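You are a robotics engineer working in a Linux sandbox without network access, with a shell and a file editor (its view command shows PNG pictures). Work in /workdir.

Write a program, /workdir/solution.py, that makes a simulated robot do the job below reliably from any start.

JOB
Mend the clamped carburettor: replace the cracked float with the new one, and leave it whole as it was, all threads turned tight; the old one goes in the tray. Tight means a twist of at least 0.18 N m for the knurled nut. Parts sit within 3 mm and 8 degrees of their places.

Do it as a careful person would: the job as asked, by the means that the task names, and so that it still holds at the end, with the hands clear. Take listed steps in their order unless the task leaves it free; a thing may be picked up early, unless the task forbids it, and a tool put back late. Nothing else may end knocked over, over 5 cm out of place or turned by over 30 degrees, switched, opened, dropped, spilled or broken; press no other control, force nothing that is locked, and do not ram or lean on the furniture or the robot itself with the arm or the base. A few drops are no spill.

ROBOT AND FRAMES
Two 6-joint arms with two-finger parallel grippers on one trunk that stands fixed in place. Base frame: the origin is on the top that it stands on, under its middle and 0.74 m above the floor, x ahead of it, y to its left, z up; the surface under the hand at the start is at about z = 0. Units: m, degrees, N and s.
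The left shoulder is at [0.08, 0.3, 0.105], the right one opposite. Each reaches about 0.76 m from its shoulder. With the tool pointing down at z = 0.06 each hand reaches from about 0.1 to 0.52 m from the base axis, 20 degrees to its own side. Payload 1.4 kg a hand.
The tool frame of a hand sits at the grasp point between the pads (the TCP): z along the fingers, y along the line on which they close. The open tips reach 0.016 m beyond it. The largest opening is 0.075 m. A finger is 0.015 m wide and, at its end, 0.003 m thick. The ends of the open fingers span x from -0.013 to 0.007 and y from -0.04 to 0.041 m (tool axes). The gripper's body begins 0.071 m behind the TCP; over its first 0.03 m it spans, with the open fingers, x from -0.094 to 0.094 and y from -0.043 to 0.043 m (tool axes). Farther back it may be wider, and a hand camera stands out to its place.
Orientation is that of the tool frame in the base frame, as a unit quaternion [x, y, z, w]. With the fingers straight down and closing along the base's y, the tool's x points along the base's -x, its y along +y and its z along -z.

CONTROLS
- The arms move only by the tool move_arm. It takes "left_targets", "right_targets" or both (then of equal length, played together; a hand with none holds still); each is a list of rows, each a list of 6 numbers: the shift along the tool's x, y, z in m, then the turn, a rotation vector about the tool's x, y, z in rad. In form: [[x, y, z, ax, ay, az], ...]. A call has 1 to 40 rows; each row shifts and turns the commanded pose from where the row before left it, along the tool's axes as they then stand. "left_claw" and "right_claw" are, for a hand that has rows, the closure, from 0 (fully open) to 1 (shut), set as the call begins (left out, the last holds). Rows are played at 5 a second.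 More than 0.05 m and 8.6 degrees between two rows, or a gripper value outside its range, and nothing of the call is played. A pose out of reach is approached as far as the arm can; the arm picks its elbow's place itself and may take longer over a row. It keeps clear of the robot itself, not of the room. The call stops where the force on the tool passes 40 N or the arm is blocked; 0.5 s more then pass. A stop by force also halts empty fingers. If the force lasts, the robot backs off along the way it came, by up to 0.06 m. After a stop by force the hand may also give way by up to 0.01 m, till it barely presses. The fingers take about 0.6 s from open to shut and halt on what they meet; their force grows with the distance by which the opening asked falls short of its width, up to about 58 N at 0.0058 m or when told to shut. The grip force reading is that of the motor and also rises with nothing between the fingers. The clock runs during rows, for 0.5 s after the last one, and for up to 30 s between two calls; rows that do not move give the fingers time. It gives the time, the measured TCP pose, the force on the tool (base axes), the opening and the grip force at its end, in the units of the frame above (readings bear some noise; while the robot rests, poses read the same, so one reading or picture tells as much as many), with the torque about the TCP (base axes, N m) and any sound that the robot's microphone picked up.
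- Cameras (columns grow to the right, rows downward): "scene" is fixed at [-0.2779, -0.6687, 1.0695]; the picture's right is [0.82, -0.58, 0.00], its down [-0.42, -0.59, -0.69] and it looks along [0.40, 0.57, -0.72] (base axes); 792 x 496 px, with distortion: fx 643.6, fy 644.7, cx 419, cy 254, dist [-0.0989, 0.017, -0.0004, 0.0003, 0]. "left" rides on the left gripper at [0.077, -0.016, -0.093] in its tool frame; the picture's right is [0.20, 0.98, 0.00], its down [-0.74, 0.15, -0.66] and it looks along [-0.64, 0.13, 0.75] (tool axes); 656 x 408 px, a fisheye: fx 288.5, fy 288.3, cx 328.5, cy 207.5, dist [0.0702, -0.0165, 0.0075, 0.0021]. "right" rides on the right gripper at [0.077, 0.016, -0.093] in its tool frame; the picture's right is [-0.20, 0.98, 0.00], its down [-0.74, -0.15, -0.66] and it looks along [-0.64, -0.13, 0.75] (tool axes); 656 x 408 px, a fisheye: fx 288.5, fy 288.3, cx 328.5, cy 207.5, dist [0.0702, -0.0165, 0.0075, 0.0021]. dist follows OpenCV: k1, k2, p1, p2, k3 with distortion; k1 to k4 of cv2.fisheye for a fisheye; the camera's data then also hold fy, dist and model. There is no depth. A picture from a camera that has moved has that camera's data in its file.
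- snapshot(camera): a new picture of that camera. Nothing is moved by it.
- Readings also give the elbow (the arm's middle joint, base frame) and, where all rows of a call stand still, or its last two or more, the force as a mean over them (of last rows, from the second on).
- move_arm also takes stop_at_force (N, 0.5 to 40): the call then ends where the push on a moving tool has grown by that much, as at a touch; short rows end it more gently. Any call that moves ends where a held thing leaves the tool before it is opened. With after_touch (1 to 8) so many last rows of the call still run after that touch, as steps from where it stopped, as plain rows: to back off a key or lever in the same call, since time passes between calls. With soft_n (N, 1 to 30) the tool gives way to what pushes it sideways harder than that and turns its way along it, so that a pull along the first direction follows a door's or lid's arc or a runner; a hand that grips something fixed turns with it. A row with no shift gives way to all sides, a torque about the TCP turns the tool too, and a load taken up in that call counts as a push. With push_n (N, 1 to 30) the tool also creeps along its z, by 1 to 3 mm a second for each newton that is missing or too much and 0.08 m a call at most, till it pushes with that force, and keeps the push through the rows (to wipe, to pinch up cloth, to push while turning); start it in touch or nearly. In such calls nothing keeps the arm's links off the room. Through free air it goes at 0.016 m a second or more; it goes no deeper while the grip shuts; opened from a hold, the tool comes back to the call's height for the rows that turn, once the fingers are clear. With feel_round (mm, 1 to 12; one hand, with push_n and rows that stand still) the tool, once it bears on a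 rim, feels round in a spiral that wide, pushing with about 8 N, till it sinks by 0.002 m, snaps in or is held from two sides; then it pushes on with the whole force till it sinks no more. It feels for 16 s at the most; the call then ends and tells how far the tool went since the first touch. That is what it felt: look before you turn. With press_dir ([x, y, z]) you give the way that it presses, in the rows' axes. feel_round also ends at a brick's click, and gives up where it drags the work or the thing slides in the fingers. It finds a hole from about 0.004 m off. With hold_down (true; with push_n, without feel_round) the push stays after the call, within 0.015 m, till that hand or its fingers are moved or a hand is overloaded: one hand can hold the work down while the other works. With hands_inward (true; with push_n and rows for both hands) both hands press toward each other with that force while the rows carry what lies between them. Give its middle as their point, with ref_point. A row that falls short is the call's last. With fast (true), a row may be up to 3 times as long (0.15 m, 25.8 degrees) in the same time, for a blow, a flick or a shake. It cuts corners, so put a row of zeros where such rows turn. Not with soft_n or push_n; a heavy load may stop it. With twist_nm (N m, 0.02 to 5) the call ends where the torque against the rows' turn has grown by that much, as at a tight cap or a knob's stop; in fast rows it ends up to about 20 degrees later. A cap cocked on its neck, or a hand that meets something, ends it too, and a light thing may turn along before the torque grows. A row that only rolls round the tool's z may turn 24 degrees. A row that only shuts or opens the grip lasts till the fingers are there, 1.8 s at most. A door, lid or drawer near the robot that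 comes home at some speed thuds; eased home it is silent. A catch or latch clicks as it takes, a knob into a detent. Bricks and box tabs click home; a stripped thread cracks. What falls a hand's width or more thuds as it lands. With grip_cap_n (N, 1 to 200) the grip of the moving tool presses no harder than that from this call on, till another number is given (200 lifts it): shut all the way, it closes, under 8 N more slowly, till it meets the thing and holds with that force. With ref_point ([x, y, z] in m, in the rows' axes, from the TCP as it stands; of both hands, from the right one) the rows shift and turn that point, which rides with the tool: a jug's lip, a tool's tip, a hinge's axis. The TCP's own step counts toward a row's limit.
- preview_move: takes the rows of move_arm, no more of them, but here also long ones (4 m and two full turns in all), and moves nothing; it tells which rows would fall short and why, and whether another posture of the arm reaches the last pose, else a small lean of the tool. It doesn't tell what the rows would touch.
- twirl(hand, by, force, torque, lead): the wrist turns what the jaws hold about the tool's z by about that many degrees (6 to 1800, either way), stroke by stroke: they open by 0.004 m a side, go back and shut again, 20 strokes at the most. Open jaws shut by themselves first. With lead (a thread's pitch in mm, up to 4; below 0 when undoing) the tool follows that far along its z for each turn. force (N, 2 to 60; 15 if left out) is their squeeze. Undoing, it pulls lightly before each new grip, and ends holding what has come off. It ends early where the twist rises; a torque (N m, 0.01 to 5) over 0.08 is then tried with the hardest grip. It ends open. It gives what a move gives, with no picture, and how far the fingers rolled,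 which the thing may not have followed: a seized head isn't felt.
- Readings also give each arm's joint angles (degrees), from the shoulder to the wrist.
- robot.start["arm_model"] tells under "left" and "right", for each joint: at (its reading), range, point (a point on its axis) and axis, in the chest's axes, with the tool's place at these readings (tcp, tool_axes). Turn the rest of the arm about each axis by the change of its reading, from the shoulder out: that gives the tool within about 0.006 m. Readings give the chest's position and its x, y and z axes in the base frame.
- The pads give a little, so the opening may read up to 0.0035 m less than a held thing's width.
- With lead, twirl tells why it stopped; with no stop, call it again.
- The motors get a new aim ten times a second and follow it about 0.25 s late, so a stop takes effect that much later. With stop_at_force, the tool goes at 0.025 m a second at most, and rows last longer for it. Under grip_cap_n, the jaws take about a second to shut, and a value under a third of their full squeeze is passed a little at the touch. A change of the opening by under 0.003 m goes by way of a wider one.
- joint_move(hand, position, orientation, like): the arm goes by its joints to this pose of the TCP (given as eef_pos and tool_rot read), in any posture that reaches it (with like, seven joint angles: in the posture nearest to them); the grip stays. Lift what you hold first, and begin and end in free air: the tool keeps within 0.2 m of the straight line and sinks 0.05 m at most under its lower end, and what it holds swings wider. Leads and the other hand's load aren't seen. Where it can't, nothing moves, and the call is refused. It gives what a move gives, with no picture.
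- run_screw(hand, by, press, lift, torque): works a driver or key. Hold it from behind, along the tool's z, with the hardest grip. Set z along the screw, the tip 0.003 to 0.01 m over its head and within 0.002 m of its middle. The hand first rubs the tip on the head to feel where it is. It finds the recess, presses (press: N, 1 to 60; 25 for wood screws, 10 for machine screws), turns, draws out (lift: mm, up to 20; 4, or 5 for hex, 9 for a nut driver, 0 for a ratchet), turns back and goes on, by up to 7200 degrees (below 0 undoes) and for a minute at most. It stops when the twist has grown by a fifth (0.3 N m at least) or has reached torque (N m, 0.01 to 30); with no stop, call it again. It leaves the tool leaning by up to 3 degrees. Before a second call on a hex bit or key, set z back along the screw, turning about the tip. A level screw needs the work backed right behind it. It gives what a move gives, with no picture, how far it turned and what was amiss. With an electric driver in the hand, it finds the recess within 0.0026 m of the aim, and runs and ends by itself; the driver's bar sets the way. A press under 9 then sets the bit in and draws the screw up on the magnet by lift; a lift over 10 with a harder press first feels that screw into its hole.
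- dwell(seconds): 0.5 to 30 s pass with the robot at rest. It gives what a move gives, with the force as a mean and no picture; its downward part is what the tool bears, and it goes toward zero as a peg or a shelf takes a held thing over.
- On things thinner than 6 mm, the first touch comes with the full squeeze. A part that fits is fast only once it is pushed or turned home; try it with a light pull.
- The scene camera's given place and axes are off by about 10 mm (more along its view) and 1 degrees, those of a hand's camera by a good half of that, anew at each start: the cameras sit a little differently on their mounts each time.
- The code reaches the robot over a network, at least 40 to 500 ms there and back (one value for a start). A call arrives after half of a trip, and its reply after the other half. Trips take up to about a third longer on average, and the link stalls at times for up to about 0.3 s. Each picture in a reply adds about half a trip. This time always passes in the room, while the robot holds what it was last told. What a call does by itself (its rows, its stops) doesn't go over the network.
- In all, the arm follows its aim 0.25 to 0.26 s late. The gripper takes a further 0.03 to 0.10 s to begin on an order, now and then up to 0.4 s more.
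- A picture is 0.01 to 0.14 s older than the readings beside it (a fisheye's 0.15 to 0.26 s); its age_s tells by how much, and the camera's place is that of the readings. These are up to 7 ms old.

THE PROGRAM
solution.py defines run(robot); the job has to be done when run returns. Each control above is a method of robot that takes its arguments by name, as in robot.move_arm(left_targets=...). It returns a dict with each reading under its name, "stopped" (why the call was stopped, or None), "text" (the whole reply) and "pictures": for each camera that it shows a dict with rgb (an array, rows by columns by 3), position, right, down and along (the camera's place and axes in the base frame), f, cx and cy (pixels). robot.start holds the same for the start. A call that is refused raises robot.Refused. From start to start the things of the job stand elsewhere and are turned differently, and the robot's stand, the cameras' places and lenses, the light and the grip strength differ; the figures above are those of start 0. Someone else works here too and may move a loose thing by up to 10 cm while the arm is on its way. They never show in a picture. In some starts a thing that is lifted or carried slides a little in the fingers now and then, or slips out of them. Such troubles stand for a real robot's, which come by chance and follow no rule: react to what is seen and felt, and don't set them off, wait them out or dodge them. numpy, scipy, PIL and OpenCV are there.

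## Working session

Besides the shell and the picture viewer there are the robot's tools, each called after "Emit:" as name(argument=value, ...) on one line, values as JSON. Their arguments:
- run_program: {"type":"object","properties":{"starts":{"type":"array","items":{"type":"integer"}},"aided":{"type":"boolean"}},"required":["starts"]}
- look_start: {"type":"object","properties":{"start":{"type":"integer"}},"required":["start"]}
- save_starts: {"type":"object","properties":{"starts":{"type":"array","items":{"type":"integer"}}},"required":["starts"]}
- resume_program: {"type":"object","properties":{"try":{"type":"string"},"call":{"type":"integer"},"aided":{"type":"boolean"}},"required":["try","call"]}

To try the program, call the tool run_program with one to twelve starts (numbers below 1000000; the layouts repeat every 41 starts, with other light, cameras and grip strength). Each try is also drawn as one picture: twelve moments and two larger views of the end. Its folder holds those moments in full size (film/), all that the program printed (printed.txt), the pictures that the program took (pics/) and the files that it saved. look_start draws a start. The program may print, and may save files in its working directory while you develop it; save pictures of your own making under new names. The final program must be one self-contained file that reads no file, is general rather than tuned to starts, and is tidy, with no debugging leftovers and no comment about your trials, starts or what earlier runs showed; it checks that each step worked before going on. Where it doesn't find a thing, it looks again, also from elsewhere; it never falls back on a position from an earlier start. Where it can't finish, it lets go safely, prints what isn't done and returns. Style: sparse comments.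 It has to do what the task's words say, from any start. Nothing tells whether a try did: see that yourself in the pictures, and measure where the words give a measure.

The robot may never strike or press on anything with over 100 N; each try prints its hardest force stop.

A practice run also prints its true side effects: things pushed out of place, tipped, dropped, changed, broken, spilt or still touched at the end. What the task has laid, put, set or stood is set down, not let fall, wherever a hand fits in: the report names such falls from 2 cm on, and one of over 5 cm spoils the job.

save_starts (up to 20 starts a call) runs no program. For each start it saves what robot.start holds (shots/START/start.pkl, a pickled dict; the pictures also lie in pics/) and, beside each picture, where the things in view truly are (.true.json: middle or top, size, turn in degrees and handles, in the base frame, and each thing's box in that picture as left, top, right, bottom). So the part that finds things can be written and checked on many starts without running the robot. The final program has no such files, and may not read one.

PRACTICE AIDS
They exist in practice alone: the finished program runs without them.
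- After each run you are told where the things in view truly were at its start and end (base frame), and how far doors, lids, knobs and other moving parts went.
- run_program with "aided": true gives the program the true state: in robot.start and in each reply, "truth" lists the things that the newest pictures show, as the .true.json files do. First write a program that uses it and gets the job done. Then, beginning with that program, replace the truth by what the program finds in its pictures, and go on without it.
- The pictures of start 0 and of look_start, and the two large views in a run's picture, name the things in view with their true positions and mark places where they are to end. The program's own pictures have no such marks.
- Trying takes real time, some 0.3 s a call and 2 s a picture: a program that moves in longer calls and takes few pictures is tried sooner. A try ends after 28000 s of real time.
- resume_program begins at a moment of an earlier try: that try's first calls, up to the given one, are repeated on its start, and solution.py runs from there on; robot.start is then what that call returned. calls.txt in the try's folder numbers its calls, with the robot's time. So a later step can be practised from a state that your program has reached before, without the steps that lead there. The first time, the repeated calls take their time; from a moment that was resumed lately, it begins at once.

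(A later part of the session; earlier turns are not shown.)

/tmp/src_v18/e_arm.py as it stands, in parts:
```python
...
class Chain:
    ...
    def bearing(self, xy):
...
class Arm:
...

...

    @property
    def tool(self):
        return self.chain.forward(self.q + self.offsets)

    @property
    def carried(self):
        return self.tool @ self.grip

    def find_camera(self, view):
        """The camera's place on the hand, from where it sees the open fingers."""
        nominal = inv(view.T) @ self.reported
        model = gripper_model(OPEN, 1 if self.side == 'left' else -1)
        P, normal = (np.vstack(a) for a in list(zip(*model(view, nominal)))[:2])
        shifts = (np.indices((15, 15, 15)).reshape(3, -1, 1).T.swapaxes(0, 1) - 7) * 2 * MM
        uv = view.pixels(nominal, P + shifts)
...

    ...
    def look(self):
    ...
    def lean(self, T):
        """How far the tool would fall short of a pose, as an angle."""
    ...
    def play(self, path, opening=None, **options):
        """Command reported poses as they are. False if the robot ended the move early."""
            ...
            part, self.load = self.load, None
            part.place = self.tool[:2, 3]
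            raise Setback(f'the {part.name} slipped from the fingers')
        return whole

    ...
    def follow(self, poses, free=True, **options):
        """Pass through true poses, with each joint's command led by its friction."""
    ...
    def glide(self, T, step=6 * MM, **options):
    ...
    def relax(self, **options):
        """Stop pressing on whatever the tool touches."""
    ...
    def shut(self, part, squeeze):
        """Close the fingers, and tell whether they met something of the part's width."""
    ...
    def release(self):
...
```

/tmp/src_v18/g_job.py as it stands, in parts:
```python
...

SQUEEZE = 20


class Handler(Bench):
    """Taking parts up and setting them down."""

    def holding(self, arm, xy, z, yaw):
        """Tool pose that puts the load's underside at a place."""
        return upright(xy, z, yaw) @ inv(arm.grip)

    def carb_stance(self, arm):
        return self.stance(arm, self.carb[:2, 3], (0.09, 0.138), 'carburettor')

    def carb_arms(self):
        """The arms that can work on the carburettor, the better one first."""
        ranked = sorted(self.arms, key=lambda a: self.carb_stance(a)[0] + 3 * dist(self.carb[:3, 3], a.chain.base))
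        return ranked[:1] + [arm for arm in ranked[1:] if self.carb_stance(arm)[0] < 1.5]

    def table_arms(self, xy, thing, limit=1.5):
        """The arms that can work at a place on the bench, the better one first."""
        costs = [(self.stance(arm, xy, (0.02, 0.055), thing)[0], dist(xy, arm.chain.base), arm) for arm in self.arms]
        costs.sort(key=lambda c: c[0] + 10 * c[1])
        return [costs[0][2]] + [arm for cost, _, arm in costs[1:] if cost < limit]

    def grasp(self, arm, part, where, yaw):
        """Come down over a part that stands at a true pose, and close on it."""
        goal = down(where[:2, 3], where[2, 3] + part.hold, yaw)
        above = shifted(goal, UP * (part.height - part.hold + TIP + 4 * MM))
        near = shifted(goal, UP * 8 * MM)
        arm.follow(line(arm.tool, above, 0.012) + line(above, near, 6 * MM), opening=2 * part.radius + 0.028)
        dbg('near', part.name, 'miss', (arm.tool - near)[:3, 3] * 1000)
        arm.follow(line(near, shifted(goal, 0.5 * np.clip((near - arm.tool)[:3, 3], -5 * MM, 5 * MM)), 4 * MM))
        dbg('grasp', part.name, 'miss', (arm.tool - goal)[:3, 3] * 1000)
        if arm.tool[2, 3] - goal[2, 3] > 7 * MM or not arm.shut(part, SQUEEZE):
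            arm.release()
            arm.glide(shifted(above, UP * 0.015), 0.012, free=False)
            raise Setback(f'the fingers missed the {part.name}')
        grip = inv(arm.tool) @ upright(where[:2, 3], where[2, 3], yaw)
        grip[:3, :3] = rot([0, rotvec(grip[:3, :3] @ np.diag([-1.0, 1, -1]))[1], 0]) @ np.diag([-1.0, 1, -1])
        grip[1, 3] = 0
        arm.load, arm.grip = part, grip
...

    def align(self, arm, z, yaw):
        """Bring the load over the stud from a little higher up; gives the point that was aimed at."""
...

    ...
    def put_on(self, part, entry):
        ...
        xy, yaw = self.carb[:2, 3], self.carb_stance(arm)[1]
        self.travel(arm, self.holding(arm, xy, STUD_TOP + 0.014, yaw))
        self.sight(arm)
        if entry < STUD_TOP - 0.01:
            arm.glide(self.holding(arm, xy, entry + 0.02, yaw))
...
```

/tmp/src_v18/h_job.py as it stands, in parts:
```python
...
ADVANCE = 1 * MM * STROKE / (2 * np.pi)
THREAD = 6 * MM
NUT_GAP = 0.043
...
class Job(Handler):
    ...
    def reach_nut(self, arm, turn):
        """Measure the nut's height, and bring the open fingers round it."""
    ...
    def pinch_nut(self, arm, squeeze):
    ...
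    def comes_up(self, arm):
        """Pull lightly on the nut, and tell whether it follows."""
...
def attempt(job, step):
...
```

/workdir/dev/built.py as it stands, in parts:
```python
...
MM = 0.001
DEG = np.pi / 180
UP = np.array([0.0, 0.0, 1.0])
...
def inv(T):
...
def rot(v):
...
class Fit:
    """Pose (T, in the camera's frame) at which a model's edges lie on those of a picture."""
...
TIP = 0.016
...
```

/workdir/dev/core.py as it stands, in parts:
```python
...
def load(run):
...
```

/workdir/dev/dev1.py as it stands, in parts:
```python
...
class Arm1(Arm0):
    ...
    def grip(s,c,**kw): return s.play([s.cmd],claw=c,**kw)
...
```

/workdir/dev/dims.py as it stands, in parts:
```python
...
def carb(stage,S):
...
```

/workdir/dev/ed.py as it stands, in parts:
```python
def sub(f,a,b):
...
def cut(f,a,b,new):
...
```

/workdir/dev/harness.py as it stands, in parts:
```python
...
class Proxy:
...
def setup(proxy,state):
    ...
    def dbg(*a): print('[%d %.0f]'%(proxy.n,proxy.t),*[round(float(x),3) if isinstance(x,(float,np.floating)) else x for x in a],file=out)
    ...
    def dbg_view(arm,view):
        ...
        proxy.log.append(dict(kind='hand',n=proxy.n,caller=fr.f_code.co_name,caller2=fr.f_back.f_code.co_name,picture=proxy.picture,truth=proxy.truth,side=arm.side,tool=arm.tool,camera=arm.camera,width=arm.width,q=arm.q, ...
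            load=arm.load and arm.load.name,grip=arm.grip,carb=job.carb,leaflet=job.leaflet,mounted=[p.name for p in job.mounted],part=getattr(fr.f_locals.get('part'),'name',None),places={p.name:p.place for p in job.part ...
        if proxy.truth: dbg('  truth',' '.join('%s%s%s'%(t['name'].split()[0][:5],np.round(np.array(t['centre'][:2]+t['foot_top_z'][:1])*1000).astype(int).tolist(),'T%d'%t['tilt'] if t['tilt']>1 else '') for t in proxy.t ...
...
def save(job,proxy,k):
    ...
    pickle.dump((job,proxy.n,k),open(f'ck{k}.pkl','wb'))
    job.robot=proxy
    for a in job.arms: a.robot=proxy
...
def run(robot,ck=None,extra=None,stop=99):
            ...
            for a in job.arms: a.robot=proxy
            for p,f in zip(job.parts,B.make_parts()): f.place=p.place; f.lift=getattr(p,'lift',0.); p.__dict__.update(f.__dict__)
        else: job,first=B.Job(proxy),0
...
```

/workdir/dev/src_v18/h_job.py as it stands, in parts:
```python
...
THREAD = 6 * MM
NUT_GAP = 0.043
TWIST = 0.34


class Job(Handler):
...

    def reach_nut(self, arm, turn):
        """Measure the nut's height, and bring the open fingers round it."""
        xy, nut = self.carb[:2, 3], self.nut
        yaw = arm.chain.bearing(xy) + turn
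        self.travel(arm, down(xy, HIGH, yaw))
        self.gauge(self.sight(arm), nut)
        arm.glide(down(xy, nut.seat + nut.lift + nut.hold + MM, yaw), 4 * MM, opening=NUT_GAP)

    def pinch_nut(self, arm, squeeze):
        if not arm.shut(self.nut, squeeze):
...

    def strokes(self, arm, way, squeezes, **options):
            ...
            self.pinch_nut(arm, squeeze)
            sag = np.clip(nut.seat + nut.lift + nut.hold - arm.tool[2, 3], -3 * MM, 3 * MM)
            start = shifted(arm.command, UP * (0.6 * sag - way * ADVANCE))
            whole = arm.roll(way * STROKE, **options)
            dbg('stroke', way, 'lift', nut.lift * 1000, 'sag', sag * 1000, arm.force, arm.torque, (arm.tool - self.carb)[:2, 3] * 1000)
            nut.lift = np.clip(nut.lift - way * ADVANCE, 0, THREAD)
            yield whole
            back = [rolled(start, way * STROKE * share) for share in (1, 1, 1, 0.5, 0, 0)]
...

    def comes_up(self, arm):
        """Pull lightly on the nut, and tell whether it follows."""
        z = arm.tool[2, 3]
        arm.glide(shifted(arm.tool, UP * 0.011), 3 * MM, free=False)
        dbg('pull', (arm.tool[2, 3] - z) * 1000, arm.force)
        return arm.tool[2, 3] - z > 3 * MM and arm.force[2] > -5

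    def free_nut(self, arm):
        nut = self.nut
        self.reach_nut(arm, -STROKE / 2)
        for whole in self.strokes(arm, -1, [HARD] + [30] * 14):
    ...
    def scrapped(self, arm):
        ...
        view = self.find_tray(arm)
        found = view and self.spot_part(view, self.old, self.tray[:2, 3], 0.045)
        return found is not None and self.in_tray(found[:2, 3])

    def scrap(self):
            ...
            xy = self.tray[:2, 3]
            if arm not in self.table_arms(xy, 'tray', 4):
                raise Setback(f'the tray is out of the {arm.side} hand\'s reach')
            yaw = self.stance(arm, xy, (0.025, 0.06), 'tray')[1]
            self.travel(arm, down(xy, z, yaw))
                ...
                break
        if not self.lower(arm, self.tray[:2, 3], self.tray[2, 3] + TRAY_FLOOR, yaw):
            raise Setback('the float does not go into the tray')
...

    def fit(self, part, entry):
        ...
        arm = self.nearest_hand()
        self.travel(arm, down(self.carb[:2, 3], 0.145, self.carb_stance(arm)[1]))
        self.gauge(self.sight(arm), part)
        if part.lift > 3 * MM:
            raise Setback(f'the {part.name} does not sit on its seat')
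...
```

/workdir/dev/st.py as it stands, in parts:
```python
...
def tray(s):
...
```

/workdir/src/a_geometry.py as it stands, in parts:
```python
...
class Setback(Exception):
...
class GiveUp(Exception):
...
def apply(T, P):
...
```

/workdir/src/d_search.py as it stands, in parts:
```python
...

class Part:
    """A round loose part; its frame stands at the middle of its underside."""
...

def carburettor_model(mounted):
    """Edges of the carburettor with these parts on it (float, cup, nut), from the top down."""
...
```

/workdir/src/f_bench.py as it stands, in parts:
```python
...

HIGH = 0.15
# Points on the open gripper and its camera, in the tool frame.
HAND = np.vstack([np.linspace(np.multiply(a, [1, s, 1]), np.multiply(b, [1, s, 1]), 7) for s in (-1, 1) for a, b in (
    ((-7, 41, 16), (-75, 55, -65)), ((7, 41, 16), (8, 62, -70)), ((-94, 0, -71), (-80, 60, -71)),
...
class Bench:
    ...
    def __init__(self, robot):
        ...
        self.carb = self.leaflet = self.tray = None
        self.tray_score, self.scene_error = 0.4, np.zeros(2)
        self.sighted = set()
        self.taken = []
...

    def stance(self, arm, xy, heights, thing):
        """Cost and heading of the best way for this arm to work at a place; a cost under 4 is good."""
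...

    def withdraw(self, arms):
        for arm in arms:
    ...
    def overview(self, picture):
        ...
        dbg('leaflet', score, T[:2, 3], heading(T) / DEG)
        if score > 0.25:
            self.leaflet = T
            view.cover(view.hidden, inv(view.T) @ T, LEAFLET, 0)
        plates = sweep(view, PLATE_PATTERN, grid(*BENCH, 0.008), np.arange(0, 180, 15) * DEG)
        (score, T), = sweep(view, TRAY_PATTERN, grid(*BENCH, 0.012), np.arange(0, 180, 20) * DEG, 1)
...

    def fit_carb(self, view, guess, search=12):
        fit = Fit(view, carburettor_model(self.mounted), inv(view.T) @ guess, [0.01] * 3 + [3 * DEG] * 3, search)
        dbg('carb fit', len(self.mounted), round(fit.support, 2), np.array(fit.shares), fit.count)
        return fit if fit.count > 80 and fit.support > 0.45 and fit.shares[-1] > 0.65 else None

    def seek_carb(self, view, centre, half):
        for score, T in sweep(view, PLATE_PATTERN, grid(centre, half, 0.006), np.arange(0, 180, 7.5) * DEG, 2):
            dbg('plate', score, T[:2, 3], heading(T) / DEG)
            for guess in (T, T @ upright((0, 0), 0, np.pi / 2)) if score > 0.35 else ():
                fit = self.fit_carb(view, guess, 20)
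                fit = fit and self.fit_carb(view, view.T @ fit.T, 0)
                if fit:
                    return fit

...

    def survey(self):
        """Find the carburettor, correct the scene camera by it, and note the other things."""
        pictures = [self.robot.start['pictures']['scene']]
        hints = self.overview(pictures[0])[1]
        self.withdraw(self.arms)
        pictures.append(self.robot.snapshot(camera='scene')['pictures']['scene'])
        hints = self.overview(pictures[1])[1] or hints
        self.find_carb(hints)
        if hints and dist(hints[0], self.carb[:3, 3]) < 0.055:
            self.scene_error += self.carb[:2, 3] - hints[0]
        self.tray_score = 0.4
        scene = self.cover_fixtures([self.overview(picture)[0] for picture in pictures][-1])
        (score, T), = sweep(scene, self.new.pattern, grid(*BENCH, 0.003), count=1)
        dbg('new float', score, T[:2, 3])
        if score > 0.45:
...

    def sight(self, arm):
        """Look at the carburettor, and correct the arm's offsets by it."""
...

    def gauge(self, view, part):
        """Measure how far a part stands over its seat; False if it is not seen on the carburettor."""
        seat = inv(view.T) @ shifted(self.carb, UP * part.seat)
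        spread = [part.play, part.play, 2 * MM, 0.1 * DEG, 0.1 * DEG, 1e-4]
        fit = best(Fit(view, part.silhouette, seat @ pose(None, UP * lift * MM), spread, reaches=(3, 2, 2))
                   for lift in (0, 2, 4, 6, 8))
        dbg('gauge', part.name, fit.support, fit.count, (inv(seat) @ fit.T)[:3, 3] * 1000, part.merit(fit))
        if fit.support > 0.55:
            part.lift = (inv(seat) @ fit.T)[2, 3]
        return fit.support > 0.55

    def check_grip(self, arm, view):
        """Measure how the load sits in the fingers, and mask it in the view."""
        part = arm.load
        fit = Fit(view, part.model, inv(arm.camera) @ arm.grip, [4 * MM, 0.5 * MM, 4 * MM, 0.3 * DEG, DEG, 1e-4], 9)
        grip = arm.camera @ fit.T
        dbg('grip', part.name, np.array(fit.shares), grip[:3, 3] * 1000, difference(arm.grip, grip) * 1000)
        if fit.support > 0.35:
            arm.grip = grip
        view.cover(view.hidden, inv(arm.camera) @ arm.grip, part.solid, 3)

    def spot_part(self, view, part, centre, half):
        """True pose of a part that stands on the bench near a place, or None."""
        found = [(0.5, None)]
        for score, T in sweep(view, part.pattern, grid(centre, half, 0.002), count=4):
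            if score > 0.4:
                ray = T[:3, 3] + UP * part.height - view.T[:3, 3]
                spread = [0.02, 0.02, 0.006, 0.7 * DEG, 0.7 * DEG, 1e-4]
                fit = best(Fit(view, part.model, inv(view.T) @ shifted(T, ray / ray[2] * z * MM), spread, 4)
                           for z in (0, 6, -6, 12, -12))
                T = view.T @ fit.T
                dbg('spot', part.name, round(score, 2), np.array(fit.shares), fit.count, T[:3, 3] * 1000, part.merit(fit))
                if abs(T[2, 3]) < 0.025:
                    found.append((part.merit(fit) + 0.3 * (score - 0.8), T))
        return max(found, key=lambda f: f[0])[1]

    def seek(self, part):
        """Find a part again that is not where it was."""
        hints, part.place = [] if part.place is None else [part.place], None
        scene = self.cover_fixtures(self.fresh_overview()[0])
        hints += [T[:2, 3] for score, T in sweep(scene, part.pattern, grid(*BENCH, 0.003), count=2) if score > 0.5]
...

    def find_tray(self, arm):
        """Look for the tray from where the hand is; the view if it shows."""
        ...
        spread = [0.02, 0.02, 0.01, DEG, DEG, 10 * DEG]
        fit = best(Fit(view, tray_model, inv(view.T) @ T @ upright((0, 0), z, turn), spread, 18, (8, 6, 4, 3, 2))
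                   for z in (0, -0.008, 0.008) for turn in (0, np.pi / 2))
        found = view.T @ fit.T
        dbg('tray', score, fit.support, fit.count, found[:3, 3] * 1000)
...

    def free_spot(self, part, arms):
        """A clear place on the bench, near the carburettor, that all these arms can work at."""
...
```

View /tmp/m.png

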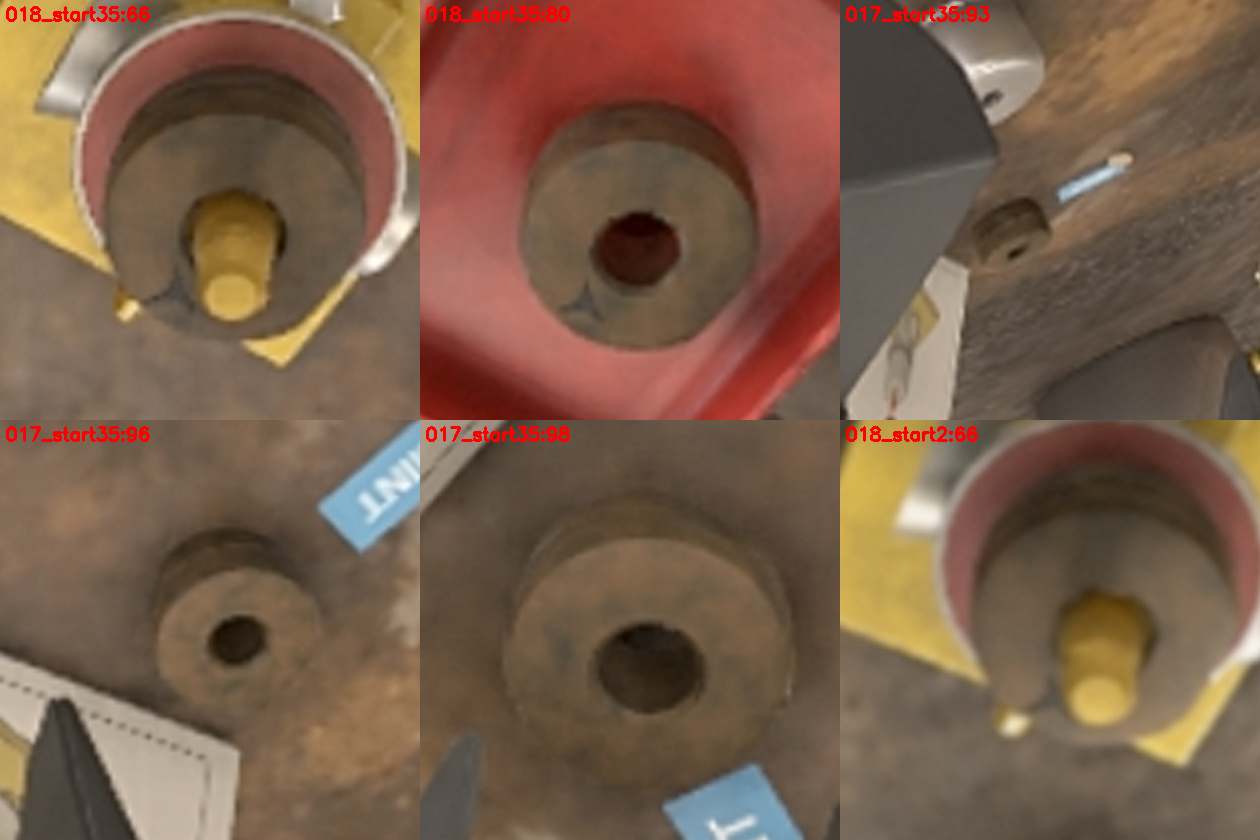

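```bash
cd /workdir/dev; python - <<'E'
from ed import *
cut('d_search.py','class Part:','def carburettor_model','''# Ways in which the top of a fallen part may point.
AXES = [pointing(yaw, lean * DEG) for lean, count in ((0, 1), (38, 8), (90, 12), (142, 8), (180, 1))
        for yaw in np.linspace(0, 2 * np.pi, count, endpoint=False)]


class Part:
    """A round loose part; its frame stands at the middle of its underside."""

    def __init__(self, name, profile, holes, pattern, finish, seat, play):
        self.name, self.pattern, self.finish = name, pattern, finish
        self.solid = lathe(*profile)
        self.radius, self.height = self.solid[:, [0, 2]].max(0)
        self.holes = [lathe(hole) for hole in holes]
        self.reversible = len(holes) == 2 and holes[0][0] == holes[1][0]
        self.seat, self.play = seat * MM, play * MM
        self.place, self.lift = None, 0.0
        self.fallen, self.axis = False, None

    def lose(self, near):
        self.place, self.fallen, self.axis = np.array(near[:2]), True, None

    def centre(self, T):
        return apply(T, UP * self.height / 2)

    def posed(self, centre, axis):
        R = rot(UP * np.arctan2(axis[1], axis[0])) @ rot([0, angle(axis, UP), 0])
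        return pose(R, centre - axis * self.height / 2)

    def silhouette(self, view, T):
        return [(*view.outline(T, self.solid, 2), 'colour', None)]

    def model(self, view, T):
        facing = unit(inv(T)[:3, 3] - UP * self.height / 2)[2]
        holes = [hole for hole in self.holes if facing * np.sign(hole[0, 2] - self.height / 2) > 0.3]
        return self.silhouette(view, T) + [(*view.outline(T, hole, 1.5), 'colour', None) for hole in holes]

    def merit(self, fit):
        """A fit's support, less what speaks against it in the colour and grain within the outline."""
        view, (gold, grain) = fit.view, self.finish
        inside = cv2.erode(view.cover(np.zeros_like(view.hidden), fit.T, self.solid, 0), np.ones((5, 5), np.uint8))
        uv = np.argwhere(inside)[:, ::-1]
        uv = uv[view.shows(uv)]
        if len(uv) < 20 or fit.count < 25:
            return 0.0
        tint = abs(np.median(sample(view.channels['gold'], uv[None])) - gold)
        return fit.support - max(tint - 7, 0) / 40 - max(np.percentile(view.roughness(uv), 40) - grain, 0) / 20

    def candidates(self, view, places, floor):
        found = sweep(view, self.pattern, places, count=4, floor=floor)
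        if self.fallen:
            channel, full = self.pattern[0][:2]
            side = [(channel, full, 1, frame(self.height / MM, 2 * self.radius / MM, self.radius / MM, 4))]
            found += sweep(view, side, places[::2], np.arange(0, 180, 30) * DEG, 3, floor)
        return [(score, T[:3, 3] + UP * self.height / 2) for score, T in found if score > (0.3 if self.fallen else 0.4)]

    def fits(self, view, centre):
        """Fits of the part round a likely centre: upright, or any way up once it has fallen."""
        axes, slack = [UP], 0.7 * DEG
        ray = centre - view.T[:3, 3]
        if self.fallen:
            rough = [Fit(view, self.model, inv(view.T) @ self.posed(centre, axis), np.ones(6), 9, ()) for axis in AXES]
            starts = [view.T @ fit.T for fit in sorted(rough, key=lambda fit: -fit.contrast)[:6]]
        else:
            starts = [self.posed(centre, UP)]
        for T in starts:
            slack = (0.7 if abs(T[2, 2]) > 0.95 else 8) * DEG
            yield best(Fit(view, self.model, inv(view.T) @ shifted(T, ray / ray[2] * z * MM),
                           [0.02, 0.02, 0.006, slack, slack, 1e-4], 4) for z in (0, 6, -6, 12, -12))


def make_parts():
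    knob = (10.1, 0), (12.55, 2.5), (12.55, 14.5), (12.3, 14.9)
    bell = (25.9, 0), (25.9, 1), (25, 29), (23.5, 32.5), (20, 34)
    drum = (17.5, 0), (19.3, 0.7), (20, 2.5), (20.5, 11), (20, 19.5), (19.3, 21.3), (17.5, 22)
    bore = (7, 0.7), (7, 21.3)
    nut = Part('nut', knob, [(4.2, 0)], [('gold', 30, 1, ring(12.5, 1, 14, 3))], finish=(60, 40), seat=100, play=0.03)
    cup = Part('cup', bell, [(24.5, 0), (5.2, 34)],
               [('pale', 30, 0.6, ring(24, 30, 33, 5)), ('pale', 40, 0.4, ring(6, 34, 34, 4)[::-1])],
               finish=(5, 20), seat=66, play=0.1)
    old = Part('cracked float', drum, bore,
               [('dark', 12, 0.4, ring(20, 1, 20, 4)), ('light', 25, 0.6, ring(8, 22, 22, 5)[::-1])],
               finish=(25, 8), seat=66, play=0.4)
    new = Part('new float', drum, bore, [('gold', 30, 1, ring(20, 1, 20, 4))], finish=(61, 35), seat=66, play=0.4)
    return nut, cup, old, new


''')
sub('e_arm.py',"""            part.place = self.tool[:2, 3]
""","""            part.lose(self.tool[:3, 3])
""")
sub('e_arm.py',"""    def find_camera(self, view):""","""    @property
    def pitch(self):
        \"\"\"How far the load leans away from the camera when the fingers point straight down.\"\"\"
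        return np.arctan2(-self.grip[0, 2], -self.grip[2, 2])

    def hold(self, part, where):
        \"\"\"Note a load that lay at a true pose as the fingers closed; they centre it and set it square to the pads.\"\"\"
        seen = inv(self.tool) @ where
        axis = unit(seen[:3, 2] * [1, 0, 1])
        R = rot([0, np.arctan2(axis[0], axis[2]), 0])
        self.load, self.grip = part, pose(R, part.centre(seen) * [1, 0, 1] - axis * part.height / 2)
        part.place = None

    def find_camera(self, view):""")

# ---- bench
sub('f_bench.py',"""HIGH = 0.15
""","""HIGH = 0.15
TURNS = np.radians([0, 30, -30, 60, -60, 90, -90])
""")
sub('f_bench.py',"""        self.tray_score, self.scene_error = 0.4, np.zeros(2)
""","""        self.leaflet_score, self.tray_score, self.scene_error = 0.25, 0.4, np.zeros(2)
""")
cut('f_bench.py','    def stance(','    def withdraw(','''    def strain(self, arm, poses, thing):
        """How much speaks against some tool poses at one place; under 4 is good."""
        xy, yaw = poses[0][:2, 3], heading(poses[0])
        ignore = [arm, thing] + ['tray'] * int(self.in_tray(xy))
        gaps = np.min([self.gaps(apply(T, HAND), ignore) for T in poses], 0)
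        snags = sum(dist(xy, T[:3, 3]) < 0.03 and abs(wrap(heading(T) - yaw)) < 20 * DEG for T in arm.snags)
        turn = abs(wrap(yaw - arm.chain.bearing(xy)))
        return turn / 2 + arm.lean(poses[-1]) / DEG + np.maximum(0.02 - gaps, 0).sum() / 0.006 + 4 * snags

    def stance(self, arm, xy, thing, heights=(0.02, 0.055)):
        """Strain and heading of the best way for this arm to work at a place from straight above."""
        return min((self.strain(arm, [down(xy, z, yaw) for z in heights], thing), yaw)
                   for yaw in arm.chain.bearing(xy) + TURNS)

''')
sub('f_bench.py',"""        if score > 0.25:
            self.leaflet = T
            view.cover(view.hidden, inv(view.T) @ T, LEAFLET, 0)
""","""        if score > self.leaflet_score:
            self.leaflet, self.leaflet_score = T, min(score, 0.6)
        self.cover_fixtures(view, carb=False)
""")
cut('f_bench.py','    def fit_carb(','    def seek_carb(','''    def fit_carb(self, view, guess, search=12):
        model, spread = carburettor_model(self.mounted), [0.01] * 3 + [3 * DEG] * 3
        first = Fit(view, model, inv(view.T) @ guess, spread, search)
        if first.count < 80 or first.shares[-1] < 0.4:
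            return None
        # The plate alone leaves the tilt uncertain, and the top may then settle on wrong edges.
        fits = [Fit(view, model, nudge(first.T, np.radians([0, 0, 0, a, b, 0])), spread, reaches=(4, 3, 2, 2))
                for a, b in ((0, 0), (2, 0), (-2, 0), (0, 2), (0, -2))]
        fit = max([first] + fits, key=lambda fit: fit.count and fit.support + np.mean(fit.shares))
        dbg('carb fit', len(self.mounted), round(fit.support, 2), np.array(fit.shares), fit.count)
        return fit if fit.support > 0.45 and fit.shares[-1] > 0.65 else None

''')
sub('f_bench.py',"""                fit = fit and self.fit_carb(view, view.T @ fit.T, 0)
""","")
cut('f_bench.py','    def survey(','    def sight(','''    def survey(self):
        """Find the carburettor, correct the scene camera by it, and find the other things."""
        pictures = [self.robot.start['pictures']['scene']]
        hints = self.overview(pictures[0])[1]
        self.withdraw(self.arms)
        pictures.append(self.robot.snapshot(camera='scene')['pictures']['scene'])
        hints = self.overview(pictures[1])[1] or hints
        self.find_carb(hints)
        if hints and dist(hints[0], self.carb[:3, 3]) < 0.055:
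            self.scene_error += self.carb[:2, 3] - hints[0]
        self.leaflet_score, self.tray_score = 0.25, 0.4
        self.seek(self.new, [self.overview(picture)[0] for picture in pictures])

''')
cut('f_bench.py','    def gauge(','    def find_tray(','''    def gauge(self, view, part):
        """Measure how far a part stands over its seat; False if it is not seen on the carburettor."""
        seat = inv(view.T) @ shifted(self.carb, UP * part.seat)
        spread = [part.play, part.play, 2 * MM, 0.1 * DEG, 0.1 * DEG, 1e-4]
        fit = best(Fit(view, part.silhouette, seat @ pose(None, UP * lift * MM), spread, reaches=(3, 2, 2))
                   for lift in (0, 2, 4, 6, 8))
        dbg('gauge', part.name, fit.support, fit.count, (inv(seat) @ fit.T)[:3, 3] * 1000, part.merit(fit))
        if fit.support > 0.5:
            part.lift = (inv(seat) @ fit.T)[2, 3]
        return fit.support > 0.5

    def check_grip(self, arm, view):
        """Measure how the load sits in the fingers, where it may have slid, and mask it in the view."""
        part, spread = arm.load, [4 * MM, 0.5 * MM, 4 * MM, 0.3 * DEG, DEG, 1e-4]
        fits = [Fit(view, part.model, inv(arm.camera) @ shifted(arm.grip, UP * slide * MM), spread, 9)
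                for slide in (0, 6, 12, 18)]
        fit = fits[0] if fits[0].support > best(fits).support - 0.1 else best(fits)
        dbg('grip', part.name, np.array([f.support for f in fits]), (arm.camera @ fit.T)[:3, 3] * 1000, difference(arm.grip, arm.camera @ fit.T) * 1000)
        if fit.support > 0.35:
            arm.grip = arm.camera @ fit.T
        view.cover(view.hidden, inv(arm.camera) @ arm.grip, part.solid, 3)

    def spot(self, view, part, around, half):
        """True pose of a loose part near a place, or None."""
        others = [p for p in self.parts if p is not part and p.place is not None and not p.fallen]
        candidates = part.candidates(view, grid(around, half, 0.002), 0)
        if part.fallen and dist(around, self.carb[:3, 3]) < half + 0.04:
            for floor in (0.066, 0.095):
                candidates += part.candidates(view, grid(self.carb[:2, 3], 0.03, 0.002), floor)
        found = [(0.5, None)]
        for score, centre in candidates:
            for fit in part.fits(view, centre):
                T = view.T @ fit.T
                dbg('spot', part.name, round(score, 2), np.array(fit.shares), fit.count, part.centre(T) * 1000, T[:3, 2], part.merit(fit))
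                if abs(part.centre(T)[2] - centre[2]) < 0.025 and all(dist(centre, p.place) > p.radius for p in others):
                    found.append((part.merit(fit) + 0.3 * (score - 0.8), T))
        T = max(found, key=lambda f: f[0])[1]
        if T is None or not part.fallen:
            return T
        axis = T[:3, 2]
        if axis[2] < -0.2 if part.reversible else part.axis is not None and axis @ part.axis < -0.5 and abs(axis[2]) < 0.5:
            axis = -axis
        return part.posed(part.centre(T), axis)

    def scan(self, arm, part, around, half):
        return self.spot(self.cover_fixtures(arm.look(), carb=not part.fallen), part, around, half)

    def seek(self, part, scenes=()):
        """Find a part that is not where it was, or whose place is not yet known."""
        hints, part.place = [] if part.place is None else [part.place], None
        likely = [found for scene in scenes or self.fresh_overview()[:1]
                  for found in sweep(self.cover_fixtures(scene), part.pattern, grid(*BENCH, 0.003), count=2)]
        dbg('hints', [(round(s, 2), T[:2, 3]) for s, T in likely])
        hints = [T[:2, 3] for score, T in sorted(likely, key=lambda f: -f[0])[:2] if score > 0.55] + hints
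        for arm, T in self.lookouts(hints):
            self.travel(arm, T)
            found = self.scan(arm, part, T[:2, 3], 0.18)
            if found is not None:
                part.place = part.centre(found)[:2]
                return
        raise GiveUp(f'the {part.name} is nowhere to be seen')

''')
sub('f_bench.py',"""        fit = best(Fit(view, tray_model, inv(view.T) @ T @ upright((0, 0), z, turn), spread, 18, (8, 6, 4, 3, 2))
                   for z in (0, -0.008, 0.008) for turn in (0, np.pi / 2))
""","""        guesses = [T @ upright((0, 0), z, turn) for z in (0, -0.008, 0.008) for turn in (0, np.pi / 2)]
        guesses += [] if self.tray is None else [self.tray]
        fit = best(Fit(view, tray_model, inv(view.T) @ guess, spread, 18, (8, 6, 4, 3, 2)) for guess in guesses)
""")
cut('f_bench.py','    def free_spot(',None,'''    def free_spot(self, part, arms, tilts=(0,)):
        """A clear place on the bench, near the carburettor, where these arms can work with the hand so tilted."""
        spots, span = grid((0.2, 0), (0.1, 0.44), 0.02), 0.11 if any(tilts) else 0.06
        reach = np.array([np.linalg.norm(spots - arm.chain.base, axis=1) for arm in arms])
        room = np.array([self.gaps(np.array([[*xy, 0.0]]), [part, *arms]).min() for xy in spots]) - part.radius
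        cost = np.linalg.norm(spots - self.carb[:2, 3], axis=1) / 0.1 + np.maximum(0.06 - room, 0) / 0.01
        cost += (np.maximum(reach - 0.34, 0) + np.maximum(0.17 - reach, 0)).sum(0) / 0.03
        cost += np.maximum(spots[:, 0] - 0.26, 0) / 0.04
        for xy in self.taken:
            cost += 10 * (np.linalg.norm(spots - xy, axis=1) < 0.05)

        def strain(arm, xy):
            if not any(tilts):
                return self.stance(arm, xy, part)[0]
            return max(self.strain(arm, [down(xy, 0.02, arm.chain.bearing(xy) + turn, tilt)], part)
                       for turn in TURNS[-2:] for tilt in tilts)

        ranked = cost.argsort()[:60 if any(tilts) else 8]
        return spots[min(ranked, key=lambda i: cost[i] + sum(strain(arm, spots[i]) for arm in arms))]
''')
sub('f_bench.py',"spots, span = grid((0.2, 0), (0.1, 0.44), 0.02), 0.11 if any(tilts) else 0.06","spots = grid((0.2, 0), (0.1, 0.44), 0.02)")

# ---- handling
cut('g_job.py','SQUEEZE = 20','    def align(','''SQUEEZE = 20
TILT = 38 * DEG
SQUARE = 12 * DEG


def quarters(pitch):
    """By how many quarter turns a load of this pitch is off upright once a tilting hand has laid it down."""
    return np.sign(pitch) * np.ceil(max(abs(pitch) - TILT - 24 * DEG, 0) / (np.pi / 2))


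def grasp_pose(part, where, yaw, tilt):
    """Tool pose with the pads well over the middle of a part, and the fingertips clear of its floor."""
    T = down((0, 0), 0, yaw, tilt)
    T = backed(shifted(T, part.centre(where)), 5 * MM)
    return shifted(T, UP * max(0, apply(where, part.solid)[:, 2].min() + 3 * MM - apply(T, TIP_CORNERS)[:, 2].min()))


def clear_of(part, where, goal, gap):
    """A grasp pose drawn back till the fingertips are a gap away from the part."""
    return backed(goal, TIP + gap - apply(inv(goal) @ where, part.solid)[:, 2].min())


class Handler(Bench):
    """Taking parts up and setting them down."""

    def holding(self, arm, xy, z, yaw):
        """Tool pose that holds the load upright, with its underside at a place."""
        return upright(xy, z, yaw) @ inv(arm.grip)

    def resting(self, arm, xy, floor, yaw):
        """Tool pose that lays the load on a floor, as near to upright as the hand can tilt it."""
        T = down((0, 0), 0, yaw, np.clip(arm.pitch - quarters(arm.pitch) * np.pi / 2, -TILT, TILT))
        lowest = apply(T, np.vstack([apply(arm.grip, arm.load.solid), TIP_CORNERS]))[:, 2].min()
        return shifted(T, [*(xy - arm.load.centre(T @ arm.grip)[:2]), floor - lowest])

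    def carb_stance(self, arm):
        return self.stance(arm, self.carb[:2, 3], 'carburettor', (0.085, 0.138))

    def carb_arms(self):
        """The arms that can work on the carburettor, the better one first."""
        ranked = sorted(self.arms, key=lambda a: self.carb_stance(a)[0] + 3 * dist(self.carb[:3, 3], a.chain.base))
        return ranked[:1] + [arm for arm in ranked[1:] if self.carb_stance(arm)[0] < 1.5]

    def table_arms(self, xy, thing, slack=0):
        """The arms that can work at a place on the bench, the better one first."""
        strains = {arm: self.stance(arm, xy, thing)[0] for arm in self.arms}
        ranked = sorted(self.arms, key=lambda arm: strains[arm] + 10 * dist(xy, arm.chain.base))
        return [arm for arm in ranked if strains[arm] <= max(1.5, strains[ranked[0]]) + slack]

    def inspect(self, arm, part, yaw):
        """Look from above at the part on top of the carburettor; if it is not there, it has fallen."""
        xy = self.carb[:2, 3]
        for turn in (0, -np.sign(wrap(yaw - arm.chain.bearing(xy)) or 1) * 40 * DEG):
            self.travel(arm, down(xy, HIGH, yaw + turn))
            if self.gauge(self.sight(arm), part):
                return self.travel(arm, down(xy, HIGH, yaw)) if turn else None
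        self.mounted.pop().lose(xy)
        raise Setback(f'the {part.name} is not seen on the carburettor')

    def grasp(self, arm, part, where, goal):
        """Come down over a part that lies at a true pose, and close on it."""
        above, near = clear_of(part, where, goal, 4 * MM), backed(goal, 8 * MM)
        arm.follow(line(arm.tool, above, 0.012) + line(above, near, 6 * MM), opening=2 * part.radius + 0.028)
        dbg('near', part.name, 'miss', (arm.tool - near)[:3, 3] * 1000)
        arm.follow(line(near, shifted(goal, 0.5 * np.clip((near - arm.tool)[:3, 3], -5 * MM, 5 * MM)), 4 * MM))
        dbg('grasp', part.name, 'miss', (arm.tool - goal)[:3, 3] * 1000, arm.force)
        if arm.tool[2, 3] - goal[2, 3] > 10 * MM or not arm.shut(part, SQUEEZE):
            arm.release()
            arm.glide(backed(above, 0.015), 0.012, free=False)
            raise Setback(f'the fingers missed the {part.name}')
        arm.hold(part, where)

    def take_off(self, arm, part):
        yaw = self.carb_stance(arm)[1]
        self.inspect(arm, part, yaw)
        xy = self.carb[:2, 3]
        where = upright(xy, part.seat + part.lift)
        self.grasp(arm, part, where, grasp_pose(part, where, yaw, 0))
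        self.mounted.pop()
        arm.glide(self.holding(arm, xy, STUD_TOP + 0.014, yaw), 5 * MM)
        self.sight(arm)

    def plan_grasp(self, arm, part, where):
        """The best grasp across a part's round side; a part laid down here is taken so that it can be tipped up."""
        axis, options = where[:3, 2], []
        yaws = arm.chain.bearing(part.place) + TURNS
        if abs(axis[2]) < 0.95:
            yaws = np.arctan2(axis[1], axis[0]) + np.array([0, np.pi])
        for yaw in yaws:
            for tilt in (0, -20 * DEG, 20 * DEG) + (() if part.axis is None else (-TILT,)):
                goal, pitch = grasp_pose(part, where, yaw, tilt), wrap(leaning(axis, yaw) + tilt)
                regrasps = abs(quarters(pitch)) + (abs(pitch) > SQUARE)
                cost = self.strain(arm, [goal, backed(goal, 0.04)], part) + abs(tilt) / TILT + 5 * regrasps
                options.append((cost + 0.5 * (abs(wrap(yaw - heading(arm.tool))) > 10 * DEG), goal))
        return min(options, key=lambda option: option[0])[1]

    def pick(self, arm, part):
        if arm.side not in self.sighted:
            self.travel(arm, self.vantage(arm, self.carb[:2, 3]))
            self.sight(arm)
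        self.travel(arm, self.vantage(arm, part.place, 0))
        where = self.scan(arm, part, part.place, 0.13)
        if where is None:
            self.seek(part)
            raise Setback(f'the {part.name} was not where it had been')
        part.place = part.centre(where)[:2]
        if arm not in self.table_arms(part.place, part, 3):
            raise Setback(f'the {part.name} is out of the {arm.side} hand\\'s reach')
        goal = self.plan_grasp(arm, part, where)
        for _ in range(3):
            dbg('plan', part.name, heading(goal) / DEG, leaning(-goal[:3, 2], heading(goal)) / -DEG, where[:3, 2])
            self.travel(arm, clear_of(part, where, goal, 0.025))
            where = self.spot(arm.look(), part, part.place, 0.02)
            if where is None:
                raise Setback(f'the {part.name} has been moved')
            part.place, before = part.centre(where)[:2], goal
            goal = self.plan_grasp(arm, part, where)
            if np.linalg.norm(difference(before, goal)[3:]) < 18 * DEG:
                self.grasp(arm, part, where, goal)
                part.fallen = where[2, 2] < 0.95 or abs(arm.pitch) > SQUARE
                return
        raise Setback(f'it is not clear how the {part.name} lies')

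    def lower(self, arm, goal):
        """Lower the load till it stands; False if something holds it up well above the goal."""
        poses = line(arm.tool, shifted(goal, UP * 0.012), 0.015)
        for depth in (-9 * MM, -16 * MM, -23 * MM):
            arm.follow(poses + line(poses[-1] if poses else arm.tool, shifted(goal, UP * depth), 3 * MM), free=False)
            height, poses = arm.tool[2, 3] - goal[2, 3], []
            dbg('lower', depth, 'height', height * 1000, arm.force)
            if height - depth > (3 * MM if arm.force[2] > 3 else 7 * MM):
                break
        short = arm.short
        arm.relax()
        return height < 0.015 and not short

    def park(self, arm, arms):
        """Set the load down on the bench within reach of these arms, or where there is room to tip it up."""
        part, tipped = arm.load, abs(arm.pitch) > SQUARE
        for _ in range(4):
            if tipped:
                xy = self.free_spot(part, [arm], (-TILT, TILT))
                yaw = arm.chain.bearing(xy) + np.pi / 2 * (1 if wrap(heading(arm.tool) - arm.chain.bearing(xy)) > 0 else -1)
                zones = [(xy + offset * pointing(yaw)[:2], 0.04) for offset in (0, -0.1, 0.1)]
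            else:
                xy = self.free_spot(part, arms)
                yaw, zones = self.stance(arm, xy, part)[1], [(xy, part.radius + 0.018)]
            dbg('park', part.name, xy, yaw / DEG, 'pitch', arm.pitch / DEG)
            self.travel(arm, down(xy, HIGH, arm.chain.bearing(xy) if tipped else yaw))
            view = self.cover_fixtures(arm.look())
            self.check_grip(arm, view)
            if all(self.bare(view, *zone) for zone in zones):
                break
            self.taken.append(xy)
        goal = self.resting(arm, xy, 0, yaw)
        if tipped:
            self.travel(arm, shifted(goal, UP * 0.06))
        if not self.lower(arm, goal):
            self.taken.append(xy)
            raise Setback(f'something lies where the {part.name} was to stand')
        part.place, part.axis = part.centre(arm.carried)[:2], pointing(yaw, quarters(arm.pitch) * np.pi / 2)
        arm.release()
        if tipped:
            arm.glide(backed(arm.tool, 0.045), 0.01, free=False)

    def obtain(self, part, arms):
        """Get a part square into the hand of one of these arms, by way of the bench if need be."""
        for _ in range(14):
            arm = next((arm for arm in self.arms if arm.load is part), None)
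            if arm in arms and not part.fallen:
                return arm
            if arm:
                self.park(arm, [arm, arms[0]])
                continue
            if part.place is None and part not in self.mounted:
                self.seek(part)
            able = self.carb_arms() if part in self.mounted else self.table_arms(part.place, part)
            arm = next((arm for arm in able if arm in arms), able[0])
            (self.take_off if part in self.mounted else self.pick)(arm, part)
        raise GiveUp(f'the {part.name} cannot be got hold of')

''')
# ---- job
sub('h_job.py',"NUT_GAP = 0.043\n","NUT_GAP = 0.043\nNUT_GRIP = 0.121\n")
cut('h_job.py','    def reach_nut(','    def pinch_nut(','''    def reach_nut(self, arm, turn):
        """Measure the nut's height, and bring the open fingers round it."""
        yaw = arm.chain.bearing(self.carb[:2, 3]) + turn
        self.inspect(arm, self.nut, yaw)
        arm.glide(down(self.carb[:2, 3], NUT_GRIP + MM, yaw), 4 * MM, opening=NUT_GAP)

''')
sub('h_job.py',"""            sag = np.clip(nut.seat + nut.lift + nut.hold - arm.tool[2, 3], -3 * MM, 3 * MM)
            start = shifted(arm.command, UP * (0.6 * sag - way * ADVANCE))
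""","""            sag = np.clip(NUT_GRIP - arm.tool[2, 3], -3 * MM, 3 * MM)
            start = shifted(arm.command, UP * 0.6 * sag)
""")
sub('h_job.py',"""            nut.lift = np.clip(nut.lift - way * ADVANCE, 0, THREAD)
""","""            if arm.width < 2 * nut.radius - 6 * MM:
                raise Setback('the nut has left the fingers')
            nut.lift = np.clip(nut.lift - way * ADVANCE, 0, THREAD)
""")
sub('h_job.py',"""            z = arm.tool[2, 3]
            if whole and nut.lift > THREAD - 1.3 * ADVANCE and self.comes_up(arm):
                break
        else:
            raise Setback('the nut has not come off')
        arm.load, arm.grip = self.mounted.pop(), pose(np.diag([-1.0, 1, -1]), UP * (z - nut.seat - nut.lift))
        arm.glide(shifted(arm.tool, UP * 0.012), 4 * MM)
""","""            depth = arm.tool[2, 3] - nut.seat - nut.lift
            if whole and nut.lift > THREAD - 1.3 * ADVANCE and self.comes_up(arm):
                break
        else:
            raise Setback('the nut has not come off')
        arm.hold(self.mounted.pop(), arm.tool @ down((0, 0), depth, 0))
        arm.glide(shifted(arm.tool, UP * 0.012), 4 * MM)
""")
sub('h_job.py',"""        self.travel(arm, self.holding(arm, xy, STUD_TOP + 0.014, yaw))
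        self.sight(arm)
        aim = self.align(arm, STUD_TOP + 5 * MM, yaw)""","""        self.travel(arm, self.holding(arm, xy, STUD_TOP + 0.02, yaw))
        self.sight(arm)
        aim = self.align(arm, STUD_TOP + 5 * MM, yaw)""")
sub('h_job.py',"self.spot_part(view, self.old, self.tray[:2, 3], 0.045)","self.spot(view, self.old, self.tray[:2, 3], 0.045)")
sub('h_job.py',"self.in_tray(found[:2, 3])","self.in_tray(self.old.centre(found)[:2])")
sub('h_job.py',"self.table_arms(xy, 'tray', 4)","self.table_arms(xy, 'tray', 3)")
sub('h_job.py',"self.stance(arm, xy, (0.025, 0.06), 'tray')[1]","self.stance(arm, xy, 'tray')[1]")
sub('h_job.py',"self.lower(arm, self.tray[:2, 3], self.tray[2, 3] + TRAY_FLOOR, yaw)","self.lower(arm, self.resting(arm, self.tray[:2, 3], self.tray[2, 3] + TRAY_FLOOR, yaw))")
sub('h_job.py',"""        self.travel(arm, down(self.carb[:2, 3], 0.145, self.carb_stance(arm)[1]))
        self.gauge(self.sight(arm), part)
""","""        self.inspect(arm, part, self.carb_stance(arm)[1])
""")
E
cat > x4.py <<'E'
"""Injected drops."""
import numpy as np, built as B
NAME={'nut':'knurled nut','cup':'float cup'}
def truth(proxy,part):
    t=[t for t in proxy.truth or [] if t['name']==NAME.get(part.name,part.name)]
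    return t[0] if t else None
def drops(names,seed=0,near=0.0,low=0.0):
    def go(job,proxy):
        rng=np.random.default_rng(seed+int(job.carb[0,3]*1e4)); res=[]
        for name in names:
            part=getattr(job,name)
            if part in job.mounted: continue
            try:
                B.attempt(job,lambda j:j.obtain(part,j.arms)); arm=[a for a in job.arms if a.load][0]
                for _ in range(200):
                    xy=job.carb[:2,3]+rng.uniform(-.08,.08,2) if rng.random()<near else np.array([rng.uniform(.13,.26),np.sign(arm.chain.base[1])*rng.uniform(-.05,.3)])
                    yaw=arm.chain.bearing(xy)+rng.choice([-1,1])*rng.uniform(1,1.5); tilt=rng.uniform(-1,1)*1.1
                    z=rng.uniform(.09,.15)
                    T=B.down(xy,z,yaw,tilt)
                    if job.gaps(B.apply(T,B.HAND),[arm]).min()>.015 and arm.lean(T)<.03 and job.gaps(B.apply(T@arm.grip,part.solid),[arm]).min()>.005: break
                job.travel(arm,T); arm.load=None
                arm.play([B.shifted(arm.command,[*rng.uniform(-.012,.012,2),0.005])],opening=B.OPEN); part.lose(arm.tool[:3,3])
                n0=proxy.n; B.dbg('#### DROP',name,xy,z,tilt/B.DEG)
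                B.attempt(job,lambda j:j.obtain(part,j.arms)); arm=[a for a in job.arms if a.load][0]
                B.attempt(job,lambda j:j.park(j.obtain(part,j.arms),[arm]))
                job.travel(arm,job.vantage(arm,part.place,0)); arm.look(); t=truth(proxy,part)
                B.print('RESULT',name,'calls',n0,proxy.n,t and (t['centre'],t['tilt']))
            except B.GiveUp as e:
                B.print('RESULT',name,'GAVE UP',e)
                try: B.attempt(job,B.Job.abandon)
                except B.GiveUp: pass
                names[:]=[n if n!=name else 'skip' for n in names]; job.skip=None
            except AttributeError as e:
                if name!='skip': raise
    return go
E
sed -i "s/            part=getattr(job,name)/            if name=='skip': continue\n            part=getattr(job,name)/" x4.py
sed -i "s/f.lift=getattr(p,'lift',0.);/f.lift=getattr(p,'lift',0.); f.fallen=getattr(p,'fallen',False); f.axis=getattr(p,'axis',None);/; s/job.robot=proxy$/job.robot=proxy; job.__dict__.setdefault('leaflet_score',.6)/" harness.py; sed -i "s/^    job.robot=proxy; job.__dict__.setdefault('leaflet_score',.6)/    job.robot=proxy/" harness.py
sed -i "s/part=getattr(fr.f_locals.get('part'),'name',None),/part=getattr(fr.f_locals.get('part'),'name',None),around=fr.f_locals.get('around'),half=fr.f_locals.get('half'),fallen={p.name:(p.fallen,p.axis) for p in job.parts},tray=job.tray,/" harness.py
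cd ..; dev/build.sh '' ''; grep -n 'hold\b\|spot_part\|\.hold' src/*.py | cut -c1-140
```

```text
src/e_arm.py:99:    def hold(self, part, where):
src/g_job.py:75:        arm.hold(part, where)
src/g_job.py:84:        arm.glide(self.holding(arm, xy, STUD_TOP + 0.014, yaw), 5 * MM)
src/g_job.py:184:        raise GiveUp(f'the {part.name} cannot be got hold of')
src/g_job.py:191:            high = self.holding(arm, aim, z + 8 * MM, yaw)
src/g_job.py:192:            arm.follow(line(arm.tool, high, 4 * MM) + line(high, self.holding(arm, aim, z, yaw), 2.7 * MM))
src/g_job.py:204:        arm.follow([self.holding(arm, xy, z, yaw) for xy in points], free=False)
src/g_job.py:210:        self.travel(arm, self.holding(arm, xy, STUD_TOP + 0.014, yaw))
src/g_job.py:213:            arm.glide(self.holding(arm, xy, entry + 0.02, yaw))
src/g_job.py:216:        arm.glide(self.holding(arm, aim, entry - 9 * MM, yaw), 2.5 * MM, free=False)
src/g_job.py:222:            arm.glide(self.holding(arm, xy, part.seat - 6 * MM, yaw), 4 * MM, free=False)
src/h_job.py:63:        arm.hold(self.mounted.pop(), arm.tool @ down((0, 0), depth, 0))
src/h_job.py:71:        self.travel(arm, self.holding(arm, xy, STUD_TOP + 0.02, yaw))
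src/h_job.py:74:        arm.glide(self.holding(arm, aim, STUD_TOP - 6 * MM, yaw), 2.5 * MM, free=False)
```

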